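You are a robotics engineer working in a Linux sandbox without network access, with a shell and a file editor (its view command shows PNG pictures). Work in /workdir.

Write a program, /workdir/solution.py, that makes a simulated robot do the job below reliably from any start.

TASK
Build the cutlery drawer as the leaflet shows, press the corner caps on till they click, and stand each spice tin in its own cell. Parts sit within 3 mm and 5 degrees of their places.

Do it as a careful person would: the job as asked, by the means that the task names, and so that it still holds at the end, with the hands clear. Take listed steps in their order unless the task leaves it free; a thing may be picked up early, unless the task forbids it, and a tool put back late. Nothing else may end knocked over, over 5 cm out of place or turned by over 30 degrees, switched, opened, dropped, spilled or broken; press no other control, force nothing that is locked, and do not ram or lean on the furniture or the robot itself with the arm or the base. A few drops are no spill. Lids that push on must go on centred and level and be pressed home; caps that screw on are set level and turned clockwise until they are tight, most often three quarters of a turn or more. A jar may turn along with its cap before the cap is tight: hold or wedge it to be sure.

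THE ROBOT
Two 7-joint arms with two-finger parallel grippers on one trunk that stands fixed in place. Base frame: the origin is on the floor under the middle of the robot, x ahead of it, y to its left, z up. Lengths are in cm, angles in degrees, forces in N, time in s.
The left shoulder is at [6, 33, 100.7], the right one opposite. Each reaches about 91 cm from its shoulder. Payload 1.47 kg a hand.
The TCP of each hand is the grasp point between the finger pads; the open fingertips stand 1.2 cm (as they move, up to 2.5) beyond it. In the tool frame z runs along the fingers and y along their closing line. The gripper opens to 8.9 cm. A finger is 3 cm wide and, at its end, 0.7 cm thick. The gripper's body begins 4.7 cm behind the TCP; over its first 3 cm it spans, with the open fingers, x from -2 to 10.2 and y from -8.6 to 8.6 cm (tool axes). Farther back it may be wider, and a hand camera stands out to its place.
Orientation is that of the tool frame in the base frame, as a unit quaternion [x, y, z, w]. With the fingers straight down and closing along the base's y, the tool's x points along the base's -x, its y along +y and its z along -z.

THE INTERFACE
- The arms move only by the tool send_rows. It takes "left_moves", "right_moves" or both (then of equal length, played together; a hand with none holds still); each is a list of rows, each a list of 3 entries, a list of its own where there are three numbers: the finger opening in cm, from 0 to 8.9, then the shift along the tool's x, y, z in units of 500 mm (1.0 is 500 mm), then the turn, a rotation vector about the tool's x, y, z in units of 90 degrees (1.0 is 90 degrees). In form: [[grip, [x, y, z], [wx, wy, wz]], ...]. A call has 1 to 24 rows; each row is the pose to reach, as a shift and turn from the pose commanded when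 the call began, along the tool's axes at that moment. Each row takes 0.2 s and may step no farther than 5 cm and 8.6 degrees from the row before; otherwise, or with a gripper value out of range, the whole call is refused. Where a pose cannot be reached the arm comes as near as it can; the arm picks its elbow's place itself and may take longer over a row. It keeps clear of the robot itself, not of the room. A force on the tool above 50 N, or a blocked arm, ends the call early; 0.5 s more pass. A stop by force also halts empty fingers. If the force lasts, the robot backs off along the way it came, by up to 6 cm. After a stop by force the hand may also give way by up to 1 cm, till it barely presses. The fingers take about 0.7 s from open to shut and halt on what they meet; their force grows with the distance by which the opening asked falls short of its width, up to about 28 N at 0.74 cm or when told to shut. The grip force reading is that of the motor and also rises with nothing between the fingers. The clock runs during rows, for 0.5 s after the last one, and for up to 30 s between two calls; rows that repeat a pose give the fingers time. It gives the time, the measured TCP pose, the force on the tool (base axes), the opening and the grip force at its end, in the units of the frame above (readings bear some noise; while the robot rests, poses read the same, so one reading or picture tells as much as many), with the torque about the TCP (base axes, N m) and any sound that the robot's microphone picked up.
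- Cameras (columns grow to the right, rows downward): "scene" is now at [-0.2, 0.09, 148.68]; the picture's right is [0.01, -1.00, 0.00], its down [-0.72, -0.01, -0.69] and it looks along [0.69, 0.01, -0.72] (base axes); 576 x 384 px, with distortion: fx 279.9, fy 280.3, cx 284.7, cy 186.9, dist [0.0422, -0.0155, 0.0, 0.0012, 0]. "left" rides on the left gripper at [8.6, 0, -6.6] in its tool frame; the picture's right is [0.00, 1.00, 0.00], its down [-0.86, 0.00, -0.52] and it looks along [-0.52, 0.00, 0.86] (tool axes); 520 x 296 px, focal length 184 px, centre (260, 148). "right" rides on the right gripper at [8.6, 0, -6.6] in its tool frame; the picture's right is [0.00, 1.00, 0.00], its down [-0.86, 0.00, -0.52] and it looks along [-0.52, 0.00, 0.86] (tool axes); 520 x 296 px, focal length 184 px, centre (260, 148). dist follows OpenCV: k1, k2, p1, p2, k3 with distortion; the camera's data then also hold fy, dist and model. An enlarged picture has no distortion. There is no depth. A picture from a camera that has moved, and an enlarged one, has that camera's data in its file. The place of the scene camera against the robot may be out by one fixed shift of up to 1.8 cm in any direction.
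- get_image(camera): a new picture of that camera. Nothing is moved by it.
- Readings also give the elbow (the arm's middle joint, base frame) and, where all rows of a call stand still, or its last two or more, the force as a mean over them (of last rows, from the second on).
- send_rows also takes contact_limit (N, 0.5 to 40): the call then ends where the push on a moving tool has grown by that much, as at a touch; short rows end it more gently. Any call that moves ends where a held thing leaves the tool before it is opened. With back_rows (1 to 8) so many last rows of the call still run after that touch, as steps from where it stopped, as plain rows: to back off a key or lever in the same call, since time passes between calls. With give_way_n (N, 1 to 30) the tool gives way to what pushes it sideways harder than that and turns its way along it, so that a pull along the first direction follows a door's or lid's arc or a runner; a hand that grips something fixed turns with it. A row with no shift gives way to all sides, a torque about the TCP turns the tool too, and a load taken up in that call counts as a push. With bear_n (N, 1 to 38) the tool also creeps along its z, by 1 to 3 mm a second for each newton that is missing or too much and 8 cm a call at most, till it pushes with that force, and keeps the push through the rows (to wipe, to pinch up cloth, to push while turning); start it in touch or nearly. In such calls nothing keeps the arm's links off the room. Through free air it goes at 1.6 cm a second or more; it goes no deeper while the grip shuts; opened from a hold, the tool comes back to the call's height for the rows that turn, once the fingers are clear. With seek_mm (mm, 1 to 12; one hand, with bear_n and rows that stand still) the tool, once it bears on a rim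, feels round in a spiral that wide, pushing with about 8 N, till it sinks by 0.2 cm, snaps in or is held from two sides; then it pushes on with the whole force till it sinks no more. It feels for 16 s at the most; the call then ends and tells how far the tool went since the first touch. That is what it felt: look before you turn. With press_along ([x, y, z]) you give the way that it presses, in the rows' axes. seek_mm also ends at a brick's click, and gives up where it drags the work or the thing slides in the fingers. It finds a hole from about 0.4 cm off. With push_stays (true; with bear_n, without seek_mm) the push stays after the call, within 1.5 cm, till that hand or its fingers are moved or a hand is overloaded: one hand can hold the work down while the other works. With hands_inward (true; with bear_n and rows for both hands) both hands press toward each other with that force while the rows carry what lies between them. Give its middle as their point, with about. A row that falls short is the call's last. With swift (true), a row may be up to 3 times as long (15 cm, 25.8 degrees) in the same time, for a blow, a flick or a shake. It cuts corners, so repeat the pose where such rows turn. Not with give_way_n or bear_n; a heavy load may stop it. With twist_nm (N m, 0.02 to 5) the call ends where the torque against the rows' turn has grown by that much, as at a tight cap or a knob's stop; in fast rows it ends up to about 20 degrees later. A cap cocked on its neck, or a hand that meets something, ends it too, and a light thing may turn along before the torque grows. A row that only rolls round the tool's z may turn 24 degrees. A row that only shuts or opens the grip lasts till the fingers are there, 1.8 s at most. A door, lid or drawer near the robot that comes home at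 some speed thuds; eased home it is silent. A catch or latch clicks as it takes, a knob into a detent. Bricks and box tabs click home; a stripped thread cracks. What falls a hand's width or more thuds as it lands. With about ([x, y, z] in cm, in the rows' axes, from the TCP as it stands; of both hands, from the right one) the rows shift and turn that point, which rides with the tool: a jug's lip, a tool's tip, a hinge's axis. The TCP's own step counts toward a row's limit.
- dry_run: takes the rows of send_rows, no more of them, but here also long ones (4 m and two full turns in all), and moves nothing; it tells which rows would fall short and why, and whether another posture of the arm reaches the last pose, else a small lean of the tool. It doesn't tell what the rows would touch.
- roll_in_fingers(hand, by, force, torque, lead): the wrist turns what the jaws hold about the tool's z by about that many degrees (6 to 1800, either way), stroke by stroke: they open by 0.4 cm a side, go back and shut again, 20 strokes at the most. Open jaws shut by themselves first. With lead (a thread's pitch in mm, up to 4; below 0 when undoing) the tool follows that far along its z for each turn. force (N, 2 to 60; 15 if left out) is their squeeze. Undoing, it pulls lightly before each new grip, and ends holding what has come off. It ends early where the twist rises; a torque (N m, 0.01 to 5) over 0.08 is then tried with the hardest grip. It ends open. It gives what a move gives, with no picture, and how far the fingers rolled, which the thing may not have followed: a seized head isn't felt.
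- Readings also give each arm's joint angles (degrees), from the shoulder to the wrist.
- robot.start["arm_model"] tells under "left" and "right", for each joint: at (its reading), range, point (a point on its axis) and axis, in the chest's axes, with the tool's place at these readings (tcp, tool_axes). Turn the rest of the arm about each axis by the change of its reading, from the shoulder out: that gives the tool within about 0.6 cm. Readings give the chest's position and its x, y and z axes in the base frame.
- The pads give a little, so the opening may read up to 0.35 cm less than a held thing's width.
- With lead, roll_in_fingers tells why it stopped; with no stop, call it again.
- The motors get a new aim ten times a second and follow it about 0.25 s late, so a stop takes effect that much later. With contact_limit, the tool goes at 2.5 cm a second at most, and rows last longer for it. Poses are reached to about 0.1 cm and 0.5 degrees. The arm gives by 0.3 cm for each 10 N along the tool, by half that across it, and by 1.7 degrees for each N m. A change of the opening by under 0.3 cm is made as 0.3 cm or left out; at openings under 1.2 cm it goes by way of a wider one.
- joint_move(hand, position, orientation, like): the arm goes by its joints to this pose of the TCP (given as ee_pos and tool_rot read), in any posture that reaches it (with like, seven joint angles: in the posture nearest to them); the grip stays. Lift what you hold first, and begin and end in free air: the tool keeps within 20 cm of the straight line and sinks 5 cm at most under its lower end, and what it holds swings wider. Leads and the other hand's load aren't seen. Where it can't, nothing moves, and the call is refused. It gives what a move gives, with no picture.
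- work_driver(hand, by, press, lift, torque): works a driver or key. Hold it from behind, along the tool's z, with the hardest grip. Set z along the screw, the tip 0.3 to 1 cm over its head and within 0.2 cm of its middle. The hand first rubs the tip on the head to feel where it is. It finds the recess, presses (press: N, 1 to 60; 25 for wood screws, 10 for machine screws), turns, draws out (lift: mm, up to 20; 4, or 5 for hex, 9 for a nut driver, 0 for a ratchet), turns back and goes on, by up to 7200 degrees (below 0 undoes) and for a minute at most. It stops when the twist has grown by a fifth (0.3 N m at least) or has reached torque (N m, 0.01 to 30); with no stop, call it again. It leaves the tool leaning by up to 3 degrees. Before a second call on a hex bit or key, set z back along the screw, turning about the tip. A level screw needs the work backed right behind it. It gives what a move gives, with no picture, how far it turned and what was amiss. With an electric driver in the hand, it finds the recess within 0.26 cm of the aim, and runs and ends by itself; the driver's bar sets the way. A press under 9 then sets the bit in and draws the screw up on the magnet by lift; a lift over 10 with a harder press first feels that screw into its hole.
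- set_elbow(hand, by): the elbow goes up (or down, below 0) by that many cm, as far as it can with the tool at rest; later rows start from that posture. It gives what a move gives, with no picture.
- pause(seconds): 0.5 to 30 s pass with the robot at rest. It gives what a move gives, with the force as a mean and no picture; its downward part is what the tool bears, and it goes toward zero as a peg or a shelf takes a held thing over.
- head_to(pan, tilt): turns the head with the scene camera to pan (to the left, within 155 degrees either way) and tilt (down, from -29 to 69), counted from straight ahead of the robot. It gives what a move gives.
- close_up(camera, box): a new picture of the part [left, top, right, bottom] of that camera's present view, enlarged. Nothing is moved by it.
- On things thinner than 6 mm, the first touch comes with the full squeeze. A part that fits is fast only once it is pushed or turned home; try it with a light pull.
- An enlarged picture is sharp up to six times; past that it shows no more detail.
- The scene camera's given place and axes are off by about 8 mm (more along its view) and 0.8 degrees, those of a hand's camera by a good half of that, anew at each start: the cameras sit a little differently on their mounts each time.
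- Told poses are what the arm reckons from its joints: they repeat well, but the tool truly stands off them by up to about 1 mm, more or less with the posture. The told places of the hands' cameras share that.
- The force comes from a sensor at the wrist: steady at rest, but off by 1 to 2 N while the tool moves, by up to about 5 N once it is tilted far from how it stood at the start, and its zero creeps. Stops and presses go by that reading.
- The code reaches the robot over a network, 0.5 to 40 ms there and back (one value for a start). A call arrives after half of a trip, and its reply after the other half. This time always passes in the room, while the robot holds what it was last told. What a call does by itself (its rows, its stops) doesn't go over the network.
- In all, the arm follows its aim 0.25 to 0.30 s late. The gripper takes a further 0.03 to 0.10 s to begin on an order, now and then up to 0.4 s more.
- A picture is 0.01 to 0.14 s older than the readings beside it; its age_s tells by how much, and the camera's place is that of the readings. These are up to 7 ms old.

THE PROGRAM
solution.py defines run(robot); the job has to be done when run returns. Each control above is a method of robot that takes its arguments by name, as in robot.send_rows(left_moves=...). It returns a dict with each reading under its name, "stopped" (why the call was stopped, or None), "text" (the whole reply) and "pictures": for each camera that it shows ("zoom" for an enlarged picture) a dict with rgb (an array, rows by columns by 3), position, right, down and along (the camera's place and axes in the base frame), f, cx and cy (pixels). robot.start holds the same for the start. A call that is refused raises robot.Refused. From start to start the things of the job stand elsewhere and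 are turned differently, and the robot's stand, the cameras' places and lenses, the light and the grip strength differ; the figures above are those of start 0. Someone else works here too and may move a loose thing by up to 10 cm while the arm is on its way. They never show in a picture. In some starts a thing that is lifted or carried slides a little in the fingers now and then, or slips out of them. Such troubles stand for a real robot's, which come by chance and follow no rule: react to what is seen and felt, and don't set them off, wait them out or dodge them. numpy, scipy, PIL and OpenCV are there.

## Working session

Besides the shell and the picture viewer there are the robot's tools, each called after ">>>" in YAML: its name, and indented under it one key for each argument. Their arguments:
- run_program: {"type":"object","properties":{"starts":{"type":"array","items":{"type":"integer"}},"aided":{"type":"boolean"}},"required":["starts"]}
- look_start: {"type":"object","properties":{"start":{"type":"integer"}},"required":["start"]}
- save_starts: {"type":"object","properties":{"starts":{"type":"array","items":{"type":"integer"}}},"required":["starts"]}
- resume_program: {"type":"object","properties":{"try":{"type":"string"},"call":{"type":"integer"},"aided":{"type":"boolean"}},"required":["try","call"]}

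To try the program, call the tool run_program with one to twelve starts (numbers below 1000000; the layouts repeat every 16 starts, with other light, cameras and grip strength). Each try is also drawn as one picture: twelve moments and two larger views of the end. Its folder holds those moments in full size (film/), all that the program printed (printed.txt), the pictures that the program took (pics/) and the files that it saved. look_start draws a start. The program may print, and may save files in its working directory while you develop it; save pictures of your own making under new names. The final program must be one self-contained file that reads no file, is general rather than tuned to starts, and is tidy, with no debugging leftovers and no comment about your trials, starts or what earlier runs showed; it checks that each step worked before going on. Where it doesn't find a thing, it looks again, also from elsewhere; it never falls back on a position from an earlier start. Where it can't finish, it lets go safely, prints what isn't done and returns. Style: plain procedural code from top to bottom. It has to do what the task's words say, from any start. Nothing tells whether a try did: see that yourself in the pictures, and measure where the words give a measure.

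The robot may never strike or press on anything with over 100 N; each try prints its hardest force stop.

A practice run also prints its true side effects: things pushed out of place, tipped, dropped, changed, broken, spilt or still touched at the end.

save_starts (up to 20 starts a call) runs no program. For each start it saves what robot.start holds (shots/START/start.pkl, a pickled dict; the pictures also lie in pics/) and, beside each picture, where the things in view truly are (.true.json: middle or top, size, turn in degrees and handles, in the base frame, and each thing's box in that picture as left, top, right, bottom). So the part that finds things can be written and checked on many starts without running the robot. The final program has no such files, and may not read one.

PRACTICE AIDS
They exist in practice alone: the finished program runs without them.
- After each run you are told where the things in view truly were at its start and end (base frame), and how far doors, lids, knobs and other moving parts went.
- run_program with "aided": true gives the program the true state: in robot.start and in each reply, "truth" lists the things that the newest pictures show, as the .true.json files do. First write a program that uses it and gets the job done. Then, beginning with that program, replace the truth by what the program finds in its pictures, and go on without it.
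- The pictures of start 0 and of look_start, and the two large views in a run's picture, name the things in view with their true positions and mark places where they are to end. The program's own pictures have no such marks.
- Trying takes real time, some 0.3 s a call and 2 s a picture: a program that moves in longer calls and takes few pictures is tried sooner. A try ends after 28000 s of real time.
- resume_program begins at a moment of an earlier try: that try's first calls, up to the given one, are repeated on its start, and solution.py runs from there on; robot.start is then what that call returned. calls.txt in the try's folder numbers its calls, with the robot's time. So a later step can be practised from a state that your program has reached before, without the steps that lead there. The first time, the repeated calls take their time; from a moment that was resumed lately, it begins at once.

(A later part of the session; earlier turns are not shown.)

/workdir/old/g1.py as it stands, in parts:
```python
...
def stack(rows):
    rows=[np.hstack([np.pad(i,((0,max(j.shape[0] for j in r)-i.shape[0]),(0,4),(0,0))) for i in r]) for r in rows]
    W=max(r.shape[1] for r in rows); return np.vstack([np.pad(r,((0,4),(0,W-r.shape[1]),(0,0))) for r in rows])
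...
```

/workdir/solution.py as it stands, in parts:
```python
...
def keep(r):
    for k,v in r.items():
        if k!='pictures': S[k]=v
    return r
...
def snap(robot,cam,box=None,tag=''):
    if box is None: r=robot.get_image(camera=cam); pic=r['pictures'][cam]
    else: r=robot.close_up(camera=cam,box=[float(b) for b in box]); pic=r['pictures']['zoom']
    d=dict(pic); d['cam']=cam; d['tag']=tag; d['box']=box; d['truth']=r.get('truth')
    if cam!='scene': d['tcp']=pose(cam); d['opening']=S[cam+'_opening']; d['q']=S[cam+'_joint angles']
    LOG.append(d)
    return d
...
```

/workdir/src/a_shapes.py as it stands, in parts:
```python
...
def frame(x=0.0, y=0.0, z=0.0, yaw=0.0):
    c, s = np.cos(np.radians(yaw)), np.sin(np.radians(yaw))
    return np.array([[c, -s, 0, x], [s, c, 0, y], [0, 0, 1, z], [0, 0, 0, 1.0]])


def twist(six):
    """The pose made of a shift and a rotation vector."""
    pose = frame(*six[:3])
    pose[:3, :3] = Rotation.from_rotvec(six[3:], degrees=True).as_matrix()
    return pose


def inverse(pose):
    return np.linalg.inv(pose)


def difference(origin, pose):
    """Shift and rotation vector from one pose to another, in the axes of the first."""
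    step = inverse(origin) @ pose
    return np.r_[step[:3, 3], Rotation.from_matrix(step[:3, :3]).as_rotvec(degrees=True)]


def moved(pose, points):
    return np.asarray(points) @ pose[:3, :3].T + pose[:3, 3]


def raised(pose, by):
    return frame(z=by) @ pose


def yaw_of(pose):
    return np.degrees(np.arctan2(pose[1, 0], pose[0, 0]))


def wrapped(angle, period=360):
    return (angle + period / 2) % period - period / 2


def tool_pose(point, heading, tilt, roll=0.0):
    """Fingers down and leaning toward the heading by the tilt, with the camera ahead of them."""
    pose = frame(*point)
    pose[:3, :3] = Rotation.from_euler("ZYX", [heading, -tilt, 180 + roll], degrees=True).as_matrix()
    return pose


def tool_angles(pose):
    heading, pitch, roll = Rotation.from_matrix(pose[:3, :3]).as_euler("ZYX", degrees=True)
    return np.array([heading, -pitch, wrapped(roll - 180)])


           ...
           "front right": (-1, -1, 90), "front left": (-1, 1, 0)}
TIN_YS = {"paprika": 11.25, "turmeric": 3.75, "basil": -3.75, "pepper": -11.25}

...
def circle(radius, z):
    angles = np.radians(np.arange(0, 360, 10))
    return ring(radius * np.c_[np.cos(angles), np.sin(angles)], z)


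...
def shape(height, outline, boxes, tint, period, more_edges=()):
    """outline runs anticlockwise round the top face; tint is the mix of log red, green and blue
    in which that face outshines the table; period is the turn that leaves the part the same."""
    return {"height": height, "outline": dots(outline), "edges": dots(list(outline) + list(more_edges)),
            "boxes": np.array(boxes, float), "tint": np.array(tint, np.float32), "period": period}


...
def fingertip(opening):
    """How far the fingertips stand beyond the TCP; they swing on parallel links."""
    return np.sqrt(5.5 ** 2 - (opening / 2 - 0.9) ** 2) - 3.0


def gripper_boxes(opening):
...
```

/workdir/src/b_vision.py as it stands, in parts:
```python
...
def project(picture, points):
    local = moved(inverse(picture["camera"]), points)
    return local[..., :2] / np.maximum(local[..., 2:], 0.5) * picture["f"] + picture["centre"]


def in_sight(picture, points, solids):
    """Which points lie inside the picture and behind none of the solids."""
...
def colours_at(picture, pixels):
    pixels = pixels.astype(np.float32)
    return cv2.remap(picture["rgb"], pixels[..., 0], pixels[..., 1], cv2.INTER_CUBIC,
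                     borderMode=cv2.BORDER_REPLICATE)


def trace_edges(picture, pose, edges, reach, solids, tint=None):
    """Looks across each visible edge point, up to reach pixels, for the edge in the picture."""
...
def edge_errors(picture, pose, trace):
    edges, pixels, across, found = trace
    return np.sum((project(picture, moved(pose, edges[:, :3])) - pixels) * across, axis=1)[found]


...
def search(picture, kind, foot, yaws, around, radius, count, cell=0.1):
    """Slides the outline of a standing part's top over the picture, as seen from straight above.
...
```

```bash
cd /workdir; cat > src/c_motion.py <<'E'


# ---------------------------------------------------------------- moving the arms

CRUISE = 17.5       # TCP height over the table at which a carried part clears everything
state = {}          # the robot, its latest readings and all that has been found out so far


class Setback(Exception):
    """A step did not work; it may be tried again."""


def call(control, **arguments):
    reply = getattr(state["robot"], control)(**arguments)
    state["reading"].update(reply)
    dbg_call(control, arguments, reply)  #DBG
    return reply


def reading(hand, name):
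    return np.array(state["reading"][f"{hand}_{name}"], float)


def hand_pose(hand):
    pose = frame(*reading(hand, "ee_pos"))
    pose[:3, :3] = Rotation.from_quat(reading(hand, "tool_rot")).as_matrix()
    return pose


def shoulder(hand):
    return np.add(state["reading"]["chest position"], state["reading"]["arm_model"][hand]["point"][0])


def strain(hand, pose):
    """How awkward a pose is for the arm; infinite where it is out of reach."""
    flange = pose[:3, 3] - 24.7 * pose[:3, 2] - shoulder(hand)
    along = flange @ pose[:3, 2]
    wrist = np.hypot(along, np.sqrt(flange @ flange - along ** 2) - 7.6)
    turn = abs(wrapped(yaw_of(pose) - np.degrees(np.arctan2(flange[1], flange[0]))))
    if not 24 < wrist < 64.3 or turn > 125:
        return np.inf
    return max(0, wrist - 57) ** 2 / 8 + max(0, 44 - wrist) ** 2 / 40 + max(0, turn - 70) ** 2 / 500


def line(start, goal, pace=4.5):
    """Poses on the straight way to the goal, in steps that begin and end gently."""
    shift, angles = goal[:3, 3] - start[:3, 3], tool_angles(start)
    turn = tool_angles(goal) - angles
    count = int(np.ceil(max(np.linalg.norm(shift) / pace, np.linalg.norm(turn) / 7.5, 1)))
    steps = np.cumsum([1] if count == 1 else [0.5] + [1] * (count - 1) + [0.5]) / count
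    return [tool_pose(start[:3, 3] + s * shift, *(angles + s * turn)) for s in steps]


def follow(paths, **options):
    """Plays paths of equal length, each beginning at its hand's present pose. Tells why it stopped."""
    length = min(len(path) for path in paths.values())
    for first in range(0, length - 1, 22):
        moves = {}
        for hand, path in paths.items():
            steps = [difference(path[first], pose) for pose in path[first + 1:first + 23]]
            moves[f"{hand}_moves"] = [[state["opening"][hand], list(s[:3] / 50), list(s[3:] / 90)] for s in steps]
        stopped = call("send_rows", **moves, **options)["stopped"]
        if stopped:
            return stopped
    return None


def glide(hand, *goals, pace=4.5, rest=0, **options):
    path = [hand_pose(hand)]
    for goal in goals:
        path += line(path[-1], goal, pace)
    return follow({hand: path + path[-1:] * rest}, **options)


def move(hand, *goals, **options):
    """A move through free air, which nothing should stop."""
    stopped = glide(hand, *goals, **options)
    if stopped:
        raise Setback(f"the {hand} arm was stopped: {stopped}")


def trim(hand, goal):
    """Takes out what is left of a pose error; the arm's aim moves in whole millimetres."""
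    for _ in range(3):
        now = hand_pose(hand)
        shift = np.round(goal[:3, 3] - now[:3, 3], 1)
        askew = np.abs(difference(now, goal)[3:]).max() > 0.35
        if not askew and np.abs(goal[:3, 3] - now[:3, 3]).max() < 0.065:
            return
        aim = (goal if askew else now).copy()
        aim[:3, 3] = now[:3, 3] + shift
        move(hand, aim, rest=1)
    if np.abs(difference(hand_pose(hand), goal) / [1, 1, 1, 4, 4, 4]).max() > 0.4:
        raise Setback(f"the {hand} arm does not reach its goal")


def set_opening(hand, opening):
    state["opening"][hand] = opening
    glide(hand, rest=2)


def at_cruise(pose):
    return raised(pose, max(0, state["table"] + CRUISE - pose[2, 3]))


def untangle(hand):
    """Brings the arm back to its plain posture, elbow up, where it has wound away from that."""
    joints = np.abs(reading(hand, "joint angles"))
    if max(joints[0], joints[2], joints[4]) < 105 and joints[6] < 130:
        return
    move(hand, at_cruise(hand_pose(hand)), tool_pose([58, 38 * SIDE[hand], state["table"] + 28], 0, 10))
    go_home(hand)


def go_home(hand):
    home = tool_pose([58, 40 * SIDE[hand], hand_pose(hand)[2, 3]], 0, 10)
    try:
        call("joint_move", hand=hand, position=list(home[:3, 3]), like=[0, 0, 0, 115, 0, 55, 0],
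             orientation=list(Rotation.from_matrix(home[:3, :3]).as_quat()))
    except state["robot"].Refused as refusal:
        raise Setback(f"the {hand} arm cannot change its posture: {refusal}")


def travel(hand, goal, opening=None):
    """Up to a clear height, across and down to the goal, with the other hand out of the way."""
    other = "left" if hand == "right" else "right"
    if hand_pose(other)[1, 3] * SIDE[other] < 28 + max(0, goal[1, 3] * SIDE[other]):
        park(other)
    if opening is not None and opening != state["opening"][hand]:
        if hand_pose(hand)[2, 3] < state["table"] + CRUISE - 4:
            move(hand, at_cruise(hand_pose(hand)))
        state["opening"][hand] = opening
    now = hand_pose(hand)
    low = [at_cruise(pose) for pose in (now, goal) if pose[2, 3] < state["table"] + CRUISE - 0.5]
    move(hand, *low, goal, rest=4)


def park(hand):
    move(hand, at_cruise(hand_pose(hand)), tool_pose([60, 46 * SIDE[hand], state["table"] + 25], 0, 15))
E
cat > src/d_look.py <<'E'


# ---------------------------------------------------------------- finding things
# A thing is a dict with its kind and pose. state["loose"] lists those that wait on the table,
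# state["built"] holds those in the drawer by name, with poses in the frame of its floor.

RACK_BASE = 0.4
RACK_BOXES = np.array([(-6, 6, -2.1, 2.1, -RACK_BASE, 1.6)])
LEVEL = (0.01, 0.01)
LOOKOUTS = [(68, 23), (68, 31), (57, 38), (70, 42), (85, 36), (55, 24), (84, 22), (60, 49), (78, 49)]


def take_picture(hand, points=None, margin=1.0):
    """A picture by the hand's camera; with points, one enlarged round them."""
    if points is None:
        shot = call("get_image", camera=hand)["pictures"][hand]
    else:
        lens = state["robot"].start["pictures"][hand]
        size = np.array(lens["rgb"].shape[1::-1], float)
        view = {"camera": hand_pose(hand) @ state["mount"][hand], "f": lens["f"], "centre": [lens["cx"], lens["cy"]]}
        spread = np.reshape(points, (-1, 1, 3)) + margin * np.vstack([np.eye(3), -np.eye(3)])
        pixels = np.clip(project(view, spread).reshape(-1, 2), 0, size)
        half = size / 2 * np.clip((np.ptp(pixels, axis=0) / size).max(), 1 / 5, 0.9)
        middle = np.clip((pixels.min(axis=0) + pixels.max(axis=0)) / 2, half, size - half)
        shot = call("close_up", camera=hand, box=np.r_[middle - half, middle + half].tolist())["pictures"]["zoom"]
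    tool = hand_pose(hand)
    axes = np.array([shot["right"], shot["down"], shot["along"]]).T
    tool[:3, :3] = Rotation.from_matrix(axes @ CAMERA_MOUNT[:3, :3].T).as_matrix()
    return {"rgb": np.asarray(shot["rgb"], np.float32), "f": shot["f"],
            "centre": np.array([shot["cx"], shot["cy"]]) - 0.5, "camera": tool @ state["mount"][hand],
            "fingers": (tool, gripper_boxes(reading(hand, "opening")))}


def look_down(hand, x, y, height, heading=0.0):
    """Puts the camera at a height over a spot of the table, or as near as the arm gets, for a picture."""
    options = []
    for back in (0, 3, 6, 10, 15, 25):
        for tilt in range(22, 56, 3):
            pose = tool_pose([0, 0, 0], heading, tilt)
            toward = shoulder(hand)[:2] - [x, y]
            spot = np.r_[[x, y] + back * toward / np.linalg.norm(toward), state["table"] + height]
            pose[:3, 3] = spot - (pose @ CAMERA_MOUNT)[:3, 3]
            options.append((strain(hand, pose) + back + abs(tilt - 31) / 5, pose))
    travel(hand, min(options, key=lambda option: option[0])[1], WIDE_OPEN)
    return take_picture(hand)


def find_floor(hand):
    """The rough pose of the bare drawer floor; its known size tells the table's height."""
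    for x, y in ((60, 0), (62, 14), (56, -12), (72, 5)):
        move(hand, tool_pose([x, y * SIDE[hand], 102], 0, 28), rest=2)
        picture = take_picture(hand)
        eye = picture["camera"][:3, 3]
        places = [search(picture, "floor", eye[2] - depth, range(-21, 22, 3), eye, 15, 1, cell=0.5)[0]
                  for depth in np.geomspace(27, 52, 27)]
        _, pose = max(places, key=lambda place: place[0])
        pose, share = fit([picture], SHAPES["floor"]["outline"], [], pose, (1, 1, 1, 1, 1, 3), 1.2)
        dbg("floor", max(p[0] for p in places), show(pose), share)  #DBG
        if share > 0.7:
            return frame(*pose[:3, 3], yaw_of(pose))
    raise Setback("the drawer floor was not found")


def calibrate(hand, floor):
    """Finds how the camera sits on the hand, and the floor's exact pose, from several views of the floor."""
    form, pictures = SHAPES["floor"], []
    for heading, tilt, distance in ((25, 22, 28), (0, 6, 27), (-25, 46, 26), (-60, 28, 23), (-90, 14, 27), (-90, 40, 27)):
        pose = tool_pose([0, 0, 0], heading * SIDE[hand], tilt)
        pose[:3, 3] = moved(floor, [-1, 0, FLOOR_TOP]) - moved(pose @ CAMERA_MOUNT, [0, 0, distance])
        if strain(hand, pose) < np.inf:
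            travel(hand, pose, 1.5)
            pictures.append(take_picture(hand))

    def views(values):
        return [dict(p, camera=p["fingers"][0] @ CAMERA_MOUNT @ twist(values[:6])) for p in pictures]

    def errors(values):
        return np.concatenate([edge_errors(p, frame(*values[6:]), t) for p, t in zip(views(values), traces)])

    values = np.r_[np.zeros(6), floor[:3, 3], yaw_of(floor)]
    for reach in (18, 9, 4, 2, 2):
        traces = [trace_edges(p, frame(*values[6:]), form["outline"], reach, [], form["tint"]) for p in views(values)]
        values = least_squares(errors, values, loss="cauchy", f_scale=reach / 6).x
    dbg("calibrate", hand, values, np.median(abs(errors(values))), len(pictures))  #DBG
    if len(pictures) < 4 or np.median(abs(errors(values))) > 0.4:
        raise Setback(f"the {hand} camera's views of the drawer floor disagree")
    state["mount"][hand] = CAMERA_MOUNT @ twist(values[:6])
    state["drawer"] = frame(*values[6:])
    state["table"] = state["table as seen"][hand] = values[8]


def drawer_solids(without=None):
    return [(state["drawer"] @ part["pose"], SHAPES[part["kind"]]["boxes"])
            for name, part in state["built"].items() if name != without]


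def obstacles(without):
    loose = [(thing["pose"], SHAPES[thing["kind"]]["boxes"]) for thing in state["loose"] if thing is not without]
    return loose + [(pose, RACK_BOXES) for pose in state["racks"]] + drawer_solids()


def colour_fits(picture, kind, pose):
    """Whether the top of a lid or cap has the colour of its kind."""
    spots = [(x, y, SHAPES[kind]["height"]) for x in (-0.8, 0, 0.8) for y in (-0.8, 0, 0.8)]
    red, green, blue = np.median(colours_at(picture, project(picture, moved(pose, spots))[None])[0], axis=0) + 10
    dbg("   colour", kind, np.array([red, green, blue]))  #DBG
    dark = green < 1.09 * (red + blue) / 2 and 0.72 < red / blue < 1.42 and green < 165
    return {"paprika": red > 1.7 * green, "turmeric": green > 1.6 * blue and green < red < 1.6 * green,
            "basil": green > 1.5 * red, "pepper": dark, "cap": dark}.get(kind, True)


def measure(hand, kind, guess, reach, slack, solids=(), wide=None):
    """Fits a part in enlarged pictures, of a board's two halves or of a small part as a whole."""
    form = SHAPES[kind]
    points = form["edges"][:, :3]
    if kind in BOARDS:
        wide = wide or take_picture(hand)
        marks = points[abs(form["edges"][:, 4]) > 0.9]
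        marks = marks[in_sight(wide, moved(guess, marks), solids)]
        ends = marks[[marks[:, 0].argmin(), marks[:, 0].argmax()]] if len(marks) else []
        pictures = [wide] + [take_picture(hand, moved(guess, end), 4.0) for end in ends]
    else:
        pictures = [take_picture(hand, moved(guess, points), 0.6 + reach)]
    pose, share = fit(pictures, form["edges"], form["boxes"], guess, slack, reach, solids)
    shares = []
    for across in (False, True):
        edges = form["outline"][(abs(form["outline"][:, 4]) > 0.7) == across]
        traces = [trace_edges(p, pose, edges, 3, [(pose, form["boxes"]), *solids]) for p in pictures]
        agree = sum(np.sum(abs(edge_errors(p, pose, t)) < 2.2) for p, t in zip(pictures, traces))
        shares.append(agree / max(sum(len(t[3]) for t in traces), 4))
    dbg_fit(kind, pictures, form, guess, pose, share, shares, solids)  #DBG
    return pose, min(shares) * colour_fits(pictures[-1], kind, pose)


def measure_standing(hand, kind, guess, reach, wide=None):
    slack = (0.4, 0.2, 0.05, 1.5, 0.05, 1) if kind in BOARDS else (0.6, 0.6, 0.04, *LEVEL, 8)
    return measure(hand, kind, guess, reach, slack, wide=wide)


def scan(hand, kinds, x, y, radius):
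    """Looks down on a spot and renews the list of the loose things of these kinds round it."""
    picture = look_down(hand, x, y, 31 if kinds[0] in BOARDS else 27)
    candidates = []
    for kind in kinds:
        foot = state["table as seen"][hand]
        if kind in BOARDS:
            places = search(picture, kind, foot + RACK_BASE, np.arange(-4, 4.1, 0.5), (x, y), radius, 4)
        else:
            yaws = range(0, SHAPES[kind]["period"], 10)
            places = search(picture, kind, foot, yaws, (x, y), radius, 2 if kind in TIN_YS else 5)
        candidates += [(score, kind, pose) for score, pose in places if score > (0.5 if kind == "post" else 0.37)]
    found = []
    for score, kind, pose in sorted(candidates, key=lambda candidate: -candidate[0]):
        if not any(overlap(thing, pose) for thing in found):
            dbg("  candidate", kind, score, show(pose))  #DBG
            pose, share = measure_standing(hand, kind, pose, 0.3 if kind in BOARDS else 0.5, picture)
            if share > 0.7:
                found.append({"kind": kind, "pose": pose})
    state["loose"] = found + [thing for thing in state["loose"]
                              if not any(overlap(thing, new["pose"]) for new in found)
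                              and not (thing["kind"] in kinds and max(abs(thing["pose"][:2, 3] - [x, y])) < 3)]
    state["racks"] += [thing["pose"] for thing in found if thing["kind"] in BOARDS
                       and all(abs(pose[1, 3] - thing["pose"][1, 3]) > 2 for pose in state["racks"])]
    dbg("scan", x, y, [(t["kind"], show(t["pose"])) for t in found])  #DBG
    return found


def overlap(thing, pose):
    half = SHAPES[thing["kind"]]["outline"][:, :2].max(axis=0)
    return np.all(abs(difference(thing["pose"], pose)[:2]) < half + 1.1)


def loose(kind):
    return [thing for thing in state["loose"] if thing["kind"] == kind]


def survey(hand, wanted):
    """Looks over the hand's side of the table, from one spot after another, till all wanted are seen."""
    spots = LOOKOUTS if next(iter(wanted)) in BOARDS else LOOKOUTS[2:] + LOOKOUTS[:2]
    for x, y in spots:
        if all(len(loose(kind)) >= count for kind, count in wanted.items()):
            return
        scan(hand, list(wanted), x, y * SIDE[hand], 6.5 if spots is LOOKOUTS else 12)


def track_drawer(hand, pictures):
    """Renews the drawer's pose from the edges of the floor and of all that stands on it."""
    edges, solids = [], drawer_solids()
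    for part in state["built"].values():
        own = SHAPES[part["kind"]]["edges" if part["kind"] == "floor" else "outline"]
        edges.append(np.c_[moved(part["pose"], own[:, :3]), own[:, 3:] @ part["pose"][:3, :3].T])
    edges = np.vstack(edges)
    edges = edges[np.any([in_sight(p, moved(state["drawer"], edges[:, :3]), solids) for p in pictures], axis=0)]
    guess = frame(*state["drawer"][:2, 3], state["table as seen"][hand], yaw_of(state["drawer"]))
    pose, share = fit(pictures, edges, [], guess, (0.3, 0.3, 0.03, *LEVEL, 1), 0.5, held_solids(hand))
    dbg_fit("drawer", pictures, {"edges": edges, "boxes": []}, guess, pose, share, [], held_solids(hand))  #DBG
    if share < 0.5:
        raise Setback("the drawer is not where it was")
    state["drawer"] = pose


def held_solids(hand):
    held = state["held"].get(hand)
    return [(hand_pose(hand) @ held["pose"], SHAPES[held["kind"]]["boxes"])] if held else []
E
cat > src/e_handle.py <<'E'


# ---------------------------------------------------------------- choosing a grip

def grip_width(kind):
    return 2 * SHAPES[kind]["outline"][:, 1].max().round(1)


def grasp(kind, heading, tilt, along=0.0):
    """The tool's pose in a part's frame; the fingers' lowest corner is at a height that suits the kind."""
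    lowest = 0.25 if kind == "cap" else 6.25 if kind in TIN_YS else 3.0 if kind == "post" else 2.7
    pose = tool_pose([0, 0, 0], heading, tilt)
    pose[:3, 3] = [along - pose[0, 2], -pose[1, 2], lowest - moved(pose, [-1.5, 0, fingertip(grip_width(kind))])[2]]
    return pose


def clearance(pose, opening, solids):
    """The least distance between the gripper and the solids."""
    points = [np.stack(np.meshgrid(*[np.linspace(a, b, int((b - a) / 0.8) + 2) for a, b in box.reshape(3, 2)]), -1)
              for box in gripper_boxes(opening)]
    points = moved(pose, np.vstack([grid.reshape(-1, 3) for grid in points]))
    points = points[points[:, 2] < state["table"] + 12]
    least = 5.0
    for solid, boxes in solids:
        local = moved(inverse(solid), points)[:, None]
        outside = np.maximum(np.maximum(boxes[:, ::2] - local, local - boxes[:, 1::2]), 0)
        least = np.linalg.norm(outside, axis=2).min(initial=least)
    return least


def best_grip(hand, thing, start, targets, extra_costs=None):
    """The least awkward way to take a small part at start and put it at one of the targets:
    (cost, grasp, target), with an infinite cost where there is none."""
    kind, options = thing["kind"], []
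    for heading in range(0, 360, 15 if kind in TIN_YS else 90):
        for tilt in range(0, 71, 5):
            grip = grasp(kind, heading, tilt)
            cost = strain(hand, start @ grip) + abs(tilt - 22) / 15
            if cost < np.inf:
                options += [(cost + strain(hand, target @ grip) + extra, grip, target)
                            for target, extra in zip(targets, extra_costs or [0] * len(targets))]
    best, solids, crowding = (np.inf, None, None), obstacles(thing), {}
    for cost, grip, target in sorted(options, key=lambda option: option[0]):
        for pose in (start @ grip, target @ grip):
            if cost < best[0]:
                key = (pose.round(1) + 0.0).tobytes()
                if key not in crowding:
                    room = clearance(pose, grip_width(kind) + 0.8, solids)
                    crowding[key] = np.inf if room < 0.1 else 12 * max(0, 0.7 - room)
                cost += crowding[key]
        if cost < best[0]:
            best = cost, grip, target
    return best


def same_places(kind, pose):
    return [pose @ frame(yaw=yaw) for yaw in range(0, 360, max(SHAPES[kind]["period"], 15))]


def plan(thing, place):
    """How to bring a small part to its place in the drawer: (cost, hand, grasp, target, is it the place).
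    Where one grip won't do, the part is first stood in the middle of the drawer floor."""
    def direct(start):
        targets = same_places(thing["kind"], state["drawer"] @ place)
        ways = [(*best_grip(hand, thing, start, targets), hand) for hand in SIDE]
        cost, grip, target, hand = min(ways, key=lambda way: way[0])
        return cost, hand, grip, target, True

    best = direct(thing["pose"])
    if best[0] > 10 and not thing.get("relayed"):
        spots = [state["drawer"] @ frame(-1, 0, FLOOR_TOP, yaw) for yaw in range(0, 360, 30)]
        onward = [direct(spot)[0] + 6 for spot in spots]
        for hand in SIDE:
            cost, grip, target = best_grip(hand, thing, thing["pose"], spots, onward)
            if cost < best[0]:
                best = cost, hand, grip, target, False
    return best


# ---------------------------------------------------------------- taking and carrying

def pick(hand, thing, grip):
    """Looks once more from just above a thing, takes it and lifts it."""
    kind, width = thing["kind"], grip_width(thing["kind"])
    hover = 4.5 if kind in BOARDS or kind == "post" else 3.5
    travel(hand, raised(thing["pose"] @ grip, hover), 2.0 if kind in BOARDS else width + 2.0)
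    pose, share = measure_standing(hand, kind, thing["pose"], 0.4)
    if share < 0.6:
        raise Setback(f"the {kind} is not where it was")
    goal = frame(*pose[:3, 3], yaw_of(pose)) @ grip
    if kind in BOARDS:
        goal[:2, 3] = (pose @ grip)[:2, 3]
    else:
        set_opening(hand, width + 0.8)
    trim(hand, raised(goal, hover))
    move(hand, goal, contact_limit=6, rest=1)
    trim(hand, goal)
    set_opening(hand, 0)
    if abs(reading(hand, "opening") - width + 0.1) > 0.4:
        set_opening(hand, width + 1.2)
        raise Setback(f"the fingers did not get hold of the {kind}")
    state["loose"] = [other for other in state["loose"] if other is not thing]
    slip = difference(goal, hand_pose(hand)) * [1, 0, 1, 0, 1, 0]
    state["held"][hand] = {"kind": kind, "pose": inverse(grip @ twist(slip))}
    dbg("picked", kind, reading(hand, "opening"), reading(hand, "gripper_force"), slip)  #DBG
    move(hand, raised(hand_pose(hand), 3), pace=1.0)


def check_hold(hand):
    """Renews the pose of the held part in the fingers, where it may have slid."""
    held, tool = state["held"][hand], hand_pose(hand)
    form = SHAPES[held["kind"]]
    if reading(hand, "opening") < grip_width(held["kind"]) - 0.5:
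        raise Setback(f"the {held['kind']} has left the fingers")
    edges = np.c_[moved(held["pose"], form["edges"][:, :3]), form["edges"][:, 3:] @ held["pose"][:3, :3].T]
    picture = take_picture(hand, moved(tool, edges[:, :3]), 0.8)
    edges = edges[in_sight(picture, moved(tool, edges[:, :3]), held_solids(hand))]
    tool = picture["fingers"][0]
    pose, share = fit([picture], edges, [], tool, (0.3, 0.05, 0.3, 0.2, 2, 0.3), 0.4)
    dbg_fit("held " + held["kind"], [picture], {"edges": edges, "boxes": []}, tool, pose, share, [], [])  #DBG
    held["pose"] = inverse(tool) @ pose @ held["pose"]


def tool_for(hand, target):
    return target @ inverse(state["held"][hand]["pose"])


def release(hand):
    held = state["held"].pop(hand)
    set_opening(hand, max(grip_width(held["kind"]) + 0.8, 2.0))
    move(hand, raised(hand_pose(hand), 4.5), pace=1.5, rest=3)


def set_down(hand, target, force):
    """Lowers the held part till it bears on something. Tells how far above the target it then is."""
    glide(hand, raised(hand_pose(hand), tool_for(hand, target)[2, 3] - hand_pose(hand)[2, 3] + 0.5),
          pace=0.35, contact_limit=force) or glide(hand, raised(hand_pose(hand), -0.9), pace=0.1, contact_limit=force)
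    gap = hand_pose(hand)[2, 3] - tool_for(hand, target)[2, 3]
    dbg("set_down", gap, reading(hand, "wrist_force"))  #DBG
    return gap
E
cat > src/f_steps.py <<'E'


# ---------------------------------------------------------------- the leaflet's steps

def get_ready():
    """Brings both hands to their sides with the cameras ahead, and finds the drawer floor with each."""
    for hand in SIDE:
        now = hand_pose(hand)
        shift = [48, 40 * SIDE[hand], 106] - now[:3, 3]
        follow({hand: [frame(*(shift * s)) @ now for s in np.linspace(0, 1, int(np.linalg.norm(shift) / 4) + 2)]})
    for hand in SIDE:
        go_home(hand)
    state["drawer"] = find_floor("left")
    state["table"] = state["drawer"][2, 3]
    for hand in SIDE:
        calibrate(hand, state["drawer"])


def draw_floor_near():
    """Slides the floor by its two front pegs to where both arms reach its back."""
    start = state["drawer"]
    pull, turn = np.clip(start[0, 3] - 64.5, 0, 4.5), np.clip(9 - yaw_of(start), -20, 20)
    grips = {hand: tool_pose([-PEG_X, PEG_Y * side, FLOOR_TOP + 3.1], 0, 0) for hand, side in SIDE.items()}
    for hand in SIDE:
        park(hand)
    for hand in SIDE:
        state["opening"][hand] = 3.0
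        move(hand, at_cruise(start @ grips[hand]), raised(start @ grips[hand], 5), rest=3)
    track_drawer("right", [take_picture("right")])
    start = state["drawer"]
    for hand in SIDE:
        move(hand, start @ grips[hand], contact_limit=6)
        trim(hand, start @ grips[hand])
    for hand in SIDE:
        set_opening(hand, 0)
    way = [frame(-pull * s) @ start @ frame(yaw=turn * s) for s in np.linspace(0, 1, 20)]
    gripped = all(abs(reading(hand, "opening") - 0.75) < 0.3 for hand in SIDE)
    if gripped:
        follow({hand: [pose @ grips[hand] for pose in way] for hand in SIDE}, contact_limit=20)
    left, right = (hand_pose(hand)[:2, 3] for hand in SIDE)
    yaw = np.degrees(np.arctan2(*(left - right)[::-1])) - 90
    state["drawer"] = frame(*(left + right) / 2, state["table"], yaw) @ frame(PEG_X)
    for hand in SIDE:
        set_opening(hand, 3.0)
        move(hand, at_cruise(hand_pose(hand)))
    view_drawer("right")


def view_drawer(hand, heading=0.0):
    picture = look_down(hand, *moved(state["drawer"], [-1, 0, 0])[:2], 30, yaw_of(state["drawer"]) + heading)
    track_drawer(hand, [picture])
    return picture


def corner_place(corner, z):
    sx, sy, yaw = CORNERS[corner]
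    return frame(sx * PEG_X, sy * PEG_Y, z, yaw)


def bring(kind, place):
    """Takes the handiest small part of a kind and holds it over its place. Gives the hand and that place."""
    finder = "right" if kind in TIN_YS else "left"
    survey(finder, {kind: 1})
    if not loose(kind):
        raise Setback(f"no {kind} was found")
    thing = min(loose(kind), key=lambda thing: plan(thing, place)[0] - 100 * thing.get("relayed", 0))
    if not thing.get("relayed"):
        spot = thing["pose"][:2, 3]
        found = scan(finder, list(TIN_YS) if kind in TIN_YS else ["post", "cap"], *spot, 11)
        found = [other for other in found if other["kind"] == kind]
        if not found:
            raise Setback(f"the {kind} is not where it was")
        thing = min(found, key=lambda other: np.linalg.norm(other["pose"][:2, 3] - spot))
    while True:
        cost, hand, grip, target, final = plan(thing, place)
        if cost == np.inf:
            raise Setback(f"no grip reaches the {kind}")
        dbg("plan", kind, show(thing["pose"]), cost, hand, tool_angles(thing["pose"] @ grip), tool_angles(target @ grip), final)  #DBG
        local = inverse(state["drawer"]) @ target
        untangle(hand)
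        pick(hand, thing, grip)
        lift = PEG_HEIGHT + 1.2 if kind == "post" else WALL_HEIGHT + 2 if kind in TIN_YS else 2.2
        over = raised(tool_for(hand, target), lift)
        aside = frame(*moved(frame(yaw=yaw_of(over)), [-4.5 * final, 0, 0]))
        travel(hand, aside @ over)
        check_hold(hand)
        pictures = [take_picture(hand), take_picture(hand, target[:3, 3], 4.0)]
        if final:
            track_drawer(hand, pictures)
            return hand, local, lift
        trim(hand, raised(tool_for(hand, target), lift))
        set_down(hand, target, 4)
        release(hand)
        thing = {"kind": kind, "pose": target, "relayed": True}
        state["loose"].append(thing)


def confirm(hand, name, kind, place, wide=None):
    """Measures a part in the drawer and enters it as built."""
    slack = (0.2, 0.2, 0.2, 1, 0.5, 0.5) if kind in BOARDS else (0.2, 0.2, 0.3, 0.5, 0.5, 4)
    pose, share = measure(hand, kind, state["drawer"] @ place, 0.3, slack, drawer_solids(name), wide)
    state["built"][name] = {"kind": kind, "pose": inverse(state["drawer"]) @ pose}
    dbg("confirm", name, difference(state["drawer"] @ place, pose), share)  #DBG


def fit_post(corner):
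    hand, place, lift = bring("post", corner_place(corner, FLOOR_TOP))
    target = state["drawer"] @ place
    move(hand, raised(tool_for(hand, target), lift), raised(tool_for(hand, target), PEG_HEIGHT + 0.5), rest=3)
    trim(hand, raised(tool_for(hand, target), PEG_HEIGHT + 0.5))
    gap = set_down(hand, target, 8)
    release(hand)
    set_opening(hand, 5)
    confirm(hand, corner + " post", "post", place)
E
cat > src/g_run.py <<'E'


def run(robot):
    state.clear()
    state.update({"robot": robot, "reading": dict(robot.start), "opening": dict.fromkeys(SIDE, WIDE_OPEN),
                  "mount": dict.fromkeys(SIDE, CAMERA_MOUNT), "table as seen": {}, "held": {}, "loose": [],
                  "racks": [], "built": {"floor": {"kind": "floor", "pose": frame()}}})
    get_ready()
    draw_floor_near()
    survey("right", {"rail": 1, "divider": 3})
    survey("right", dict.fromkeys(TIN_YS, 1))
    survey("left", {"long wall": 2, "short wall": 2})
    survey("left", {"post": 4, "cap": 4})
    for corner in CORNERS:
        fit_post(corner)
    view_drawer("left")
    dbg_state()  #DBG
E
cat > src/z_dbg.py <<'E'

import pickle, time, os, traceback
np.set_printoptions(suppress=True, precision=2, linewidth=250)
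_D = {"n": 0, "k": 0, "out": open("out.txt", "w")}
def dbg(*a):
    _D["out"].write("[%d %.0fs] " % (_D["n"], state["reading"]["time_s"]) + " ".join("%.2f" % x if isinstance(x, (float, np.floating)) else str(x) for x in a) + "\n"); _D["out"].flush()
def show(T):
    lean = np.degrees(np.arccos(min(1, T[2, 2])))
    return "(%.2f %.2f %.2f y%.1f%s)" % (*T[:3, 3], yaw_of(T), " lean%.1f" % lean if lean > .3 else "")
_KNOWN = ("time_s", "left_", "right_", "chest", "head", "left joints", "right joints", "truth", "taken")
def dbg_call(control, arguments, reply):
    _D["n"] += 1
    if control in ("send_rows", "joint_move", "pause"):
        extra = [l for l in reply["text"].split("\n") if not l.startswith(_KNOWN)]
        if extra: dbg("   !", control, extra)
        if control == "joint_move": dbg("joint_move", arguments["hand"], reply[arguments["hand"] + "_joint angles"])
        for h in SIDE:
            if h + "_moves" in arguments:
                dbg("      >", h, len(arguments[h + "_moves"]), reading(h, "ee_pos"), tool_angles(hand_pose(h)), reply[h + "_opening"], reply[h + "_wrist_force"], reply[h + "_wrist_torque"], reading(h, "joint angles").round().astype(int))
def dbg_fit(kind, pictures, form, guess, pose, share, shares, solids):
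    _D["k"] += 1
    dbg("   fit#%d" % _D["k"], kind, show(pose), "d", difference(guess, pose), float(share), np.array(shares))
    ims = []
    for p in pictures:
        im = np.ascontiguousarray(p["rgb"].astype(np.uint8)[..., ::-1]); P = moved(pose, form["edges"][:, :3])
        for u, v in project(p, P[in_sight(p, P, [(pose, form["boxes"]), *solids])]):
            cv2.circle(im, (int(round(u)), int(round(v))), 1, (255, 0, 255), -1)
        cv2.putText(im, "%d %s %.2f" % (_D["k"], kind, share), (4, 14), 0, .5, (0, 0, 255)); ims.append(im)
    cv2.imwrite("fit%03d.jpg" % _D["k"], np.hstack(ims))
    with open("fit%03d.pkl" % _D["k"], "wb") as f:
        pickle.dump((kind, [dict(p, rgb=cv2.imencode(".jpg", p["rgb"].astype(np.uint8), [1, 97])[1]) for p in pictures], form, guess, pose, solids), f)
def dbg_state(tag=""):
    dbg("STATE saved", tag)
    pickle.dump({k: v for k, v in state.items() if k not in ("robot", "reading")} | {"arm_model": state["reading"]["arm_model"]}, open("state%d.pkl" % _D["n"], "wb"))
E
cat > build.sh <<'E'
#!/bin/bash
# ./build.sh [final | extra.py]
if [ "$1" = final ]; then cat src/[a-g]_*.py | grep -v '#DBG' > solution.py
else cat src/[a-g]_*.py src/z_dbg.py $1 > solution.py; fi
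python3 -c "import ast;ast.parse(open('solution.py').read())"; wc -l solution.py; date
E
chmod +x build.sh; ./build.sh
```

```text
943 solution.py
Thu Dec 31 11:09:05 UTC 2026
```

>>> run_program:
  starts: [2]

```text
start 2: the program crashed; ended at 187 s after 169 calls; force stops 0; side effects: none; picture: runs/009_start2/film.png
truly, at the start (base frame, cm): drawer floor middle [68.3, -1.5, 76.5], turned -90.0 degrees; corner post middle [54.9, 36.2, 77.4], turned -82.0 degrees; corner post middle [61.9, 36.8, 77.4], turned -87.0 degrees; corner post middle [74.8, 37.2, 77.4], turned -84.0 degrees; corner post middle [80.3, 36.8, 77.4], turned -111.0 degrees; long drawer wall middle [69.5, 20.2, 77.4], turned 0.0 degrees; short drawer wall middle [69.5, 28.2, 77.4], turned 0.0 degrees; long drawer wall middle [69.5, 24.2, 77.4], turned 0.0 degrees; short drawer wall middle [69.5, 32.2, 77.4], turned 0.0 degrees; oak cross rail middle [69.5, -22.2, 77.4], turned 0.0 degrees; oak divider middle [69.5, -26.2, 77.4], turned 0.0 degrees; oak divider middle [69.5, -30.2, 77.4], turned 0.0 degrees; oak divider middle [69.5, -34.2, 77.4], turned 0.0 degrees; paprika tin middle [75.2, -41.3, 78.0], turned -94.0 degrees; turmeric tin middle [56.5, -44.5, 78.0], turned -106.0 degrees; basil tin middle [88.3, -36.1, 78.0], turned -73.0 degrees
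truly, at the end (base frame, cm): drawer floor middle [64.6, -1.5, 76.5], turned -81.0 degrees; corner post middle [54.9, 36.2, 77.4], turned -82.0 degrees; corner post middle [61.9, 36.8, 77.4], turned -87.0 degrees; corner post middle [74.8, 37.2, 77.4], turned -84.0 degrees; corner post middle [63.6, -0.7, 79.0], turned 164.0 degrees; long drawer wall middle [69.5, 20.2, 77.4], turned 0.0 degrees; short drawer wall middle [69.5, 28.2, 77.4], turned 0.0 degrees; long drawer wall middle [69.5, 24.2, 77.4], turned 0.0 degrees; short drawer wall middle [69.5, 32.2, 77.4], turned 0.0 degrees; oak cross rail middle [69.5, -22.2, 77.4], turned 0.0 degrees; oak divider middle [69.5, -26.2, 77.4], turned 0.0 degrees; oak divider middle [69.5, -30.2, 77.4], turned 0.0 degrees; oak divider middle [69.5, -34.2, 77.4], turned 0.0 degrees; paprika tin middle [75.2, -41.3, 78.0], turned -94.0 degrees; turmeric tin middle [56.5, -44.5, 78.0], turned -106.0 degrees; basil tin middle [88.3, -36.1, 78.0], turned -73.0 degrees
Traceback (most recent call last):
  File "solution.py", line 907, in run
    fit_post(corner)
    ~~~~~~~~^^^^^^^^
  File "solution.py", line 885, in fit_post
    hand, place, lift = bring("post", corner_place(corner, FLOOR_TOP))
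                        ~~~~~^^^^^^^^^^^^^^^^^^^^^^^^^^^^^^^^^^^^^^^^^
  File "solution.py", line 863, in bring
    travel(hand, aside @ over)
    ~~~~~~^^^^^^^^^^^^^^^^^^^^
  File "solution.py", line 430, in travel
    move(hand, *low, goal, rest=4)
    ~~~~^^^^^^^^^^^^^^^^^^^^^^^^^^
  File "solution.py", line 374, in move
    raise Setback(f"the {hand} arm was stopped: {stopped}")
<run_path>.Setback: the right arm was stopped: stopped in row 2 (right hand): the held thing left the tool; the commanded pose is now the measured one
```

```bash
cd /workdir; d=$(ls -d runs/* | tail -1); ls $d | wc -l; du -sh $d; grep -v -E ' > |colour|candidate|fit#' $d/out.txt | cut -c1-230
```

```text
109
32M	runs/009_start2
[3 8s] joint_move left [-28.4, 1.0, 20.3, 103.3, 1.2, 66.1, -8.8]
[4 11s] joint_move right [-26.4, 0.8, 18.3, 103.6, 1.3, 65.7, -8.5]
[6 14s] floor 0.78 (67.95 -1.28 73.79 y0.0) 1.00
[16 29s] calibrate left [ 0.13 -0.17 -0.24  0.16  0.16 -0.6  68.28 -1.49 74.    0.72] 0.08 5
[29 50s] calibrate right [ 0.2   0.18  0.54 -0.31  0.22 -0.22 68.31 -1.49 74.    0.37] 0.08 6
[54 88s] scan 68 -23 [('divider', '(69.58 -26.18 74.37 y-0.0)'), ('rail', '(69.46 -22.19 74.35 y-0.0)')]
[62 90s] scan 68 -31 [('divider', '(69.41 -26.21 74.38 y-0.0)'), ('divider', '(69.58 -34.19 74.36 y0.1)'), ('divider', '(69.41 -30.20 74.38 y0.0)')]
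[66 93s] scan 57 -38 [('turmeric', '(56.53 -44.42 73.97 y5.8)'), ('pepper', '(66.65 -43.26 73.99 y-4.5)')]
[71 95s] scan 70 -42 [('paprika', '(75.15 -41.29 73.98 y8.7)'), ('pepper', '(66.77 -43.28 73.98 y-0.7)')]
[76 98s] scan 85 -36 [('basil', '(88.34 -36.12 73.98 y-2.4)'), ('paprika', '(75.24 -41.27 73.98 y3.7)')]
[84 101s] scan 68 23 [('long wall', '(69.48 24.21 74.32 y0.3)'), ('long wall', '(69.49 20.23 74.31 y0.4)'), ('short wall', '(69.45 28.20 74.33 y0.3 lean0.4)')]
[94 104s] scan 68 31 [('short wall', '(69.51 28.22 74.34 y0.4)'), ('short wall', '(69.48 32.21 74.35 y0.5)')]
[101 106s] scan 57 38 [('post', '(61.87 36.87 73.99 y3.1)'), ('post', '(54.83 36.14 73.99 y8.0)')]
[109 109s] scan 70 42 [('post', '(74.81 37.20 73.98 y6.8)'), ('post', '(61.78 36.75 73.99 y3.0)'), ('post', '(80.40 36.89 74.00 y-20.4)'), ('cap', '(58.43 42.84 74.01 y4.2)')]
[113 112s] scan 85 36 [('post', '(80.24 36.85 73.99 y-20.6)'), ('post', '(74.64 37.16 74.00 y6.4)')]
[115 116s] scan 55 24 []
[117 120s] scan 84 22 []
[122 124s] scan 60 49 []
[127 128s] scan 78 49 [('post', '(74.82 37.05 73.99 y6.6)'), ('cap', '(69.31 40.30 74.01 y20.3)')]
[129 131s] scan 68 23 []
[134 134s] scan 68 31 [('post', '(61.77 36.85 73.99 y2.9)'), ('post', '(74.79 37.30 73.98 y7.0)')]
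[139 137s] scan 80.24 36.85 [('post', '(80.29 36.83 73.99 y-20.4)'), ('post', '(74.72 37.15 74.00 y6.4)')]
[139 137s] plan post (80.29 36.83 73.99 y-20.4) 7.15 left [-20.39  25.    -0.  ] [-81.21  25.     0.  ] False
[141 142s] joint_move left [-14.8, 1.3, 6.5, 109.5, 1.8, 59.3, -8.9]
[148 152s] picked post 2.58 28.2 [ 0.02 -0.    0.04  0.   -0.14 -0.  ]
[158 167s]    ! send_rows ["stopped in row 9 (left hand): the force on the tool changed by as much as was asked; the commanded pose now lies on the row's line, as far along as the tool got"]
[158 167s] set_down 0.14 [-0.6  0.7  1.3]
[160 170s] plan post (63.60 -1.60 75.61 y-81.2) 0.47 right [98.79 25.   -0.  ] [ 8.79 25.    0.  ] True
[167 185s] picked post 2.58 27.7 [ 0.03 -0.    0.03  0.   -0.01 -0.  ]
[169 187s]    ! send_rows ['stopped in row 2 (right hand): the held thing left the tool; the commanded pose is now the measured one']
```

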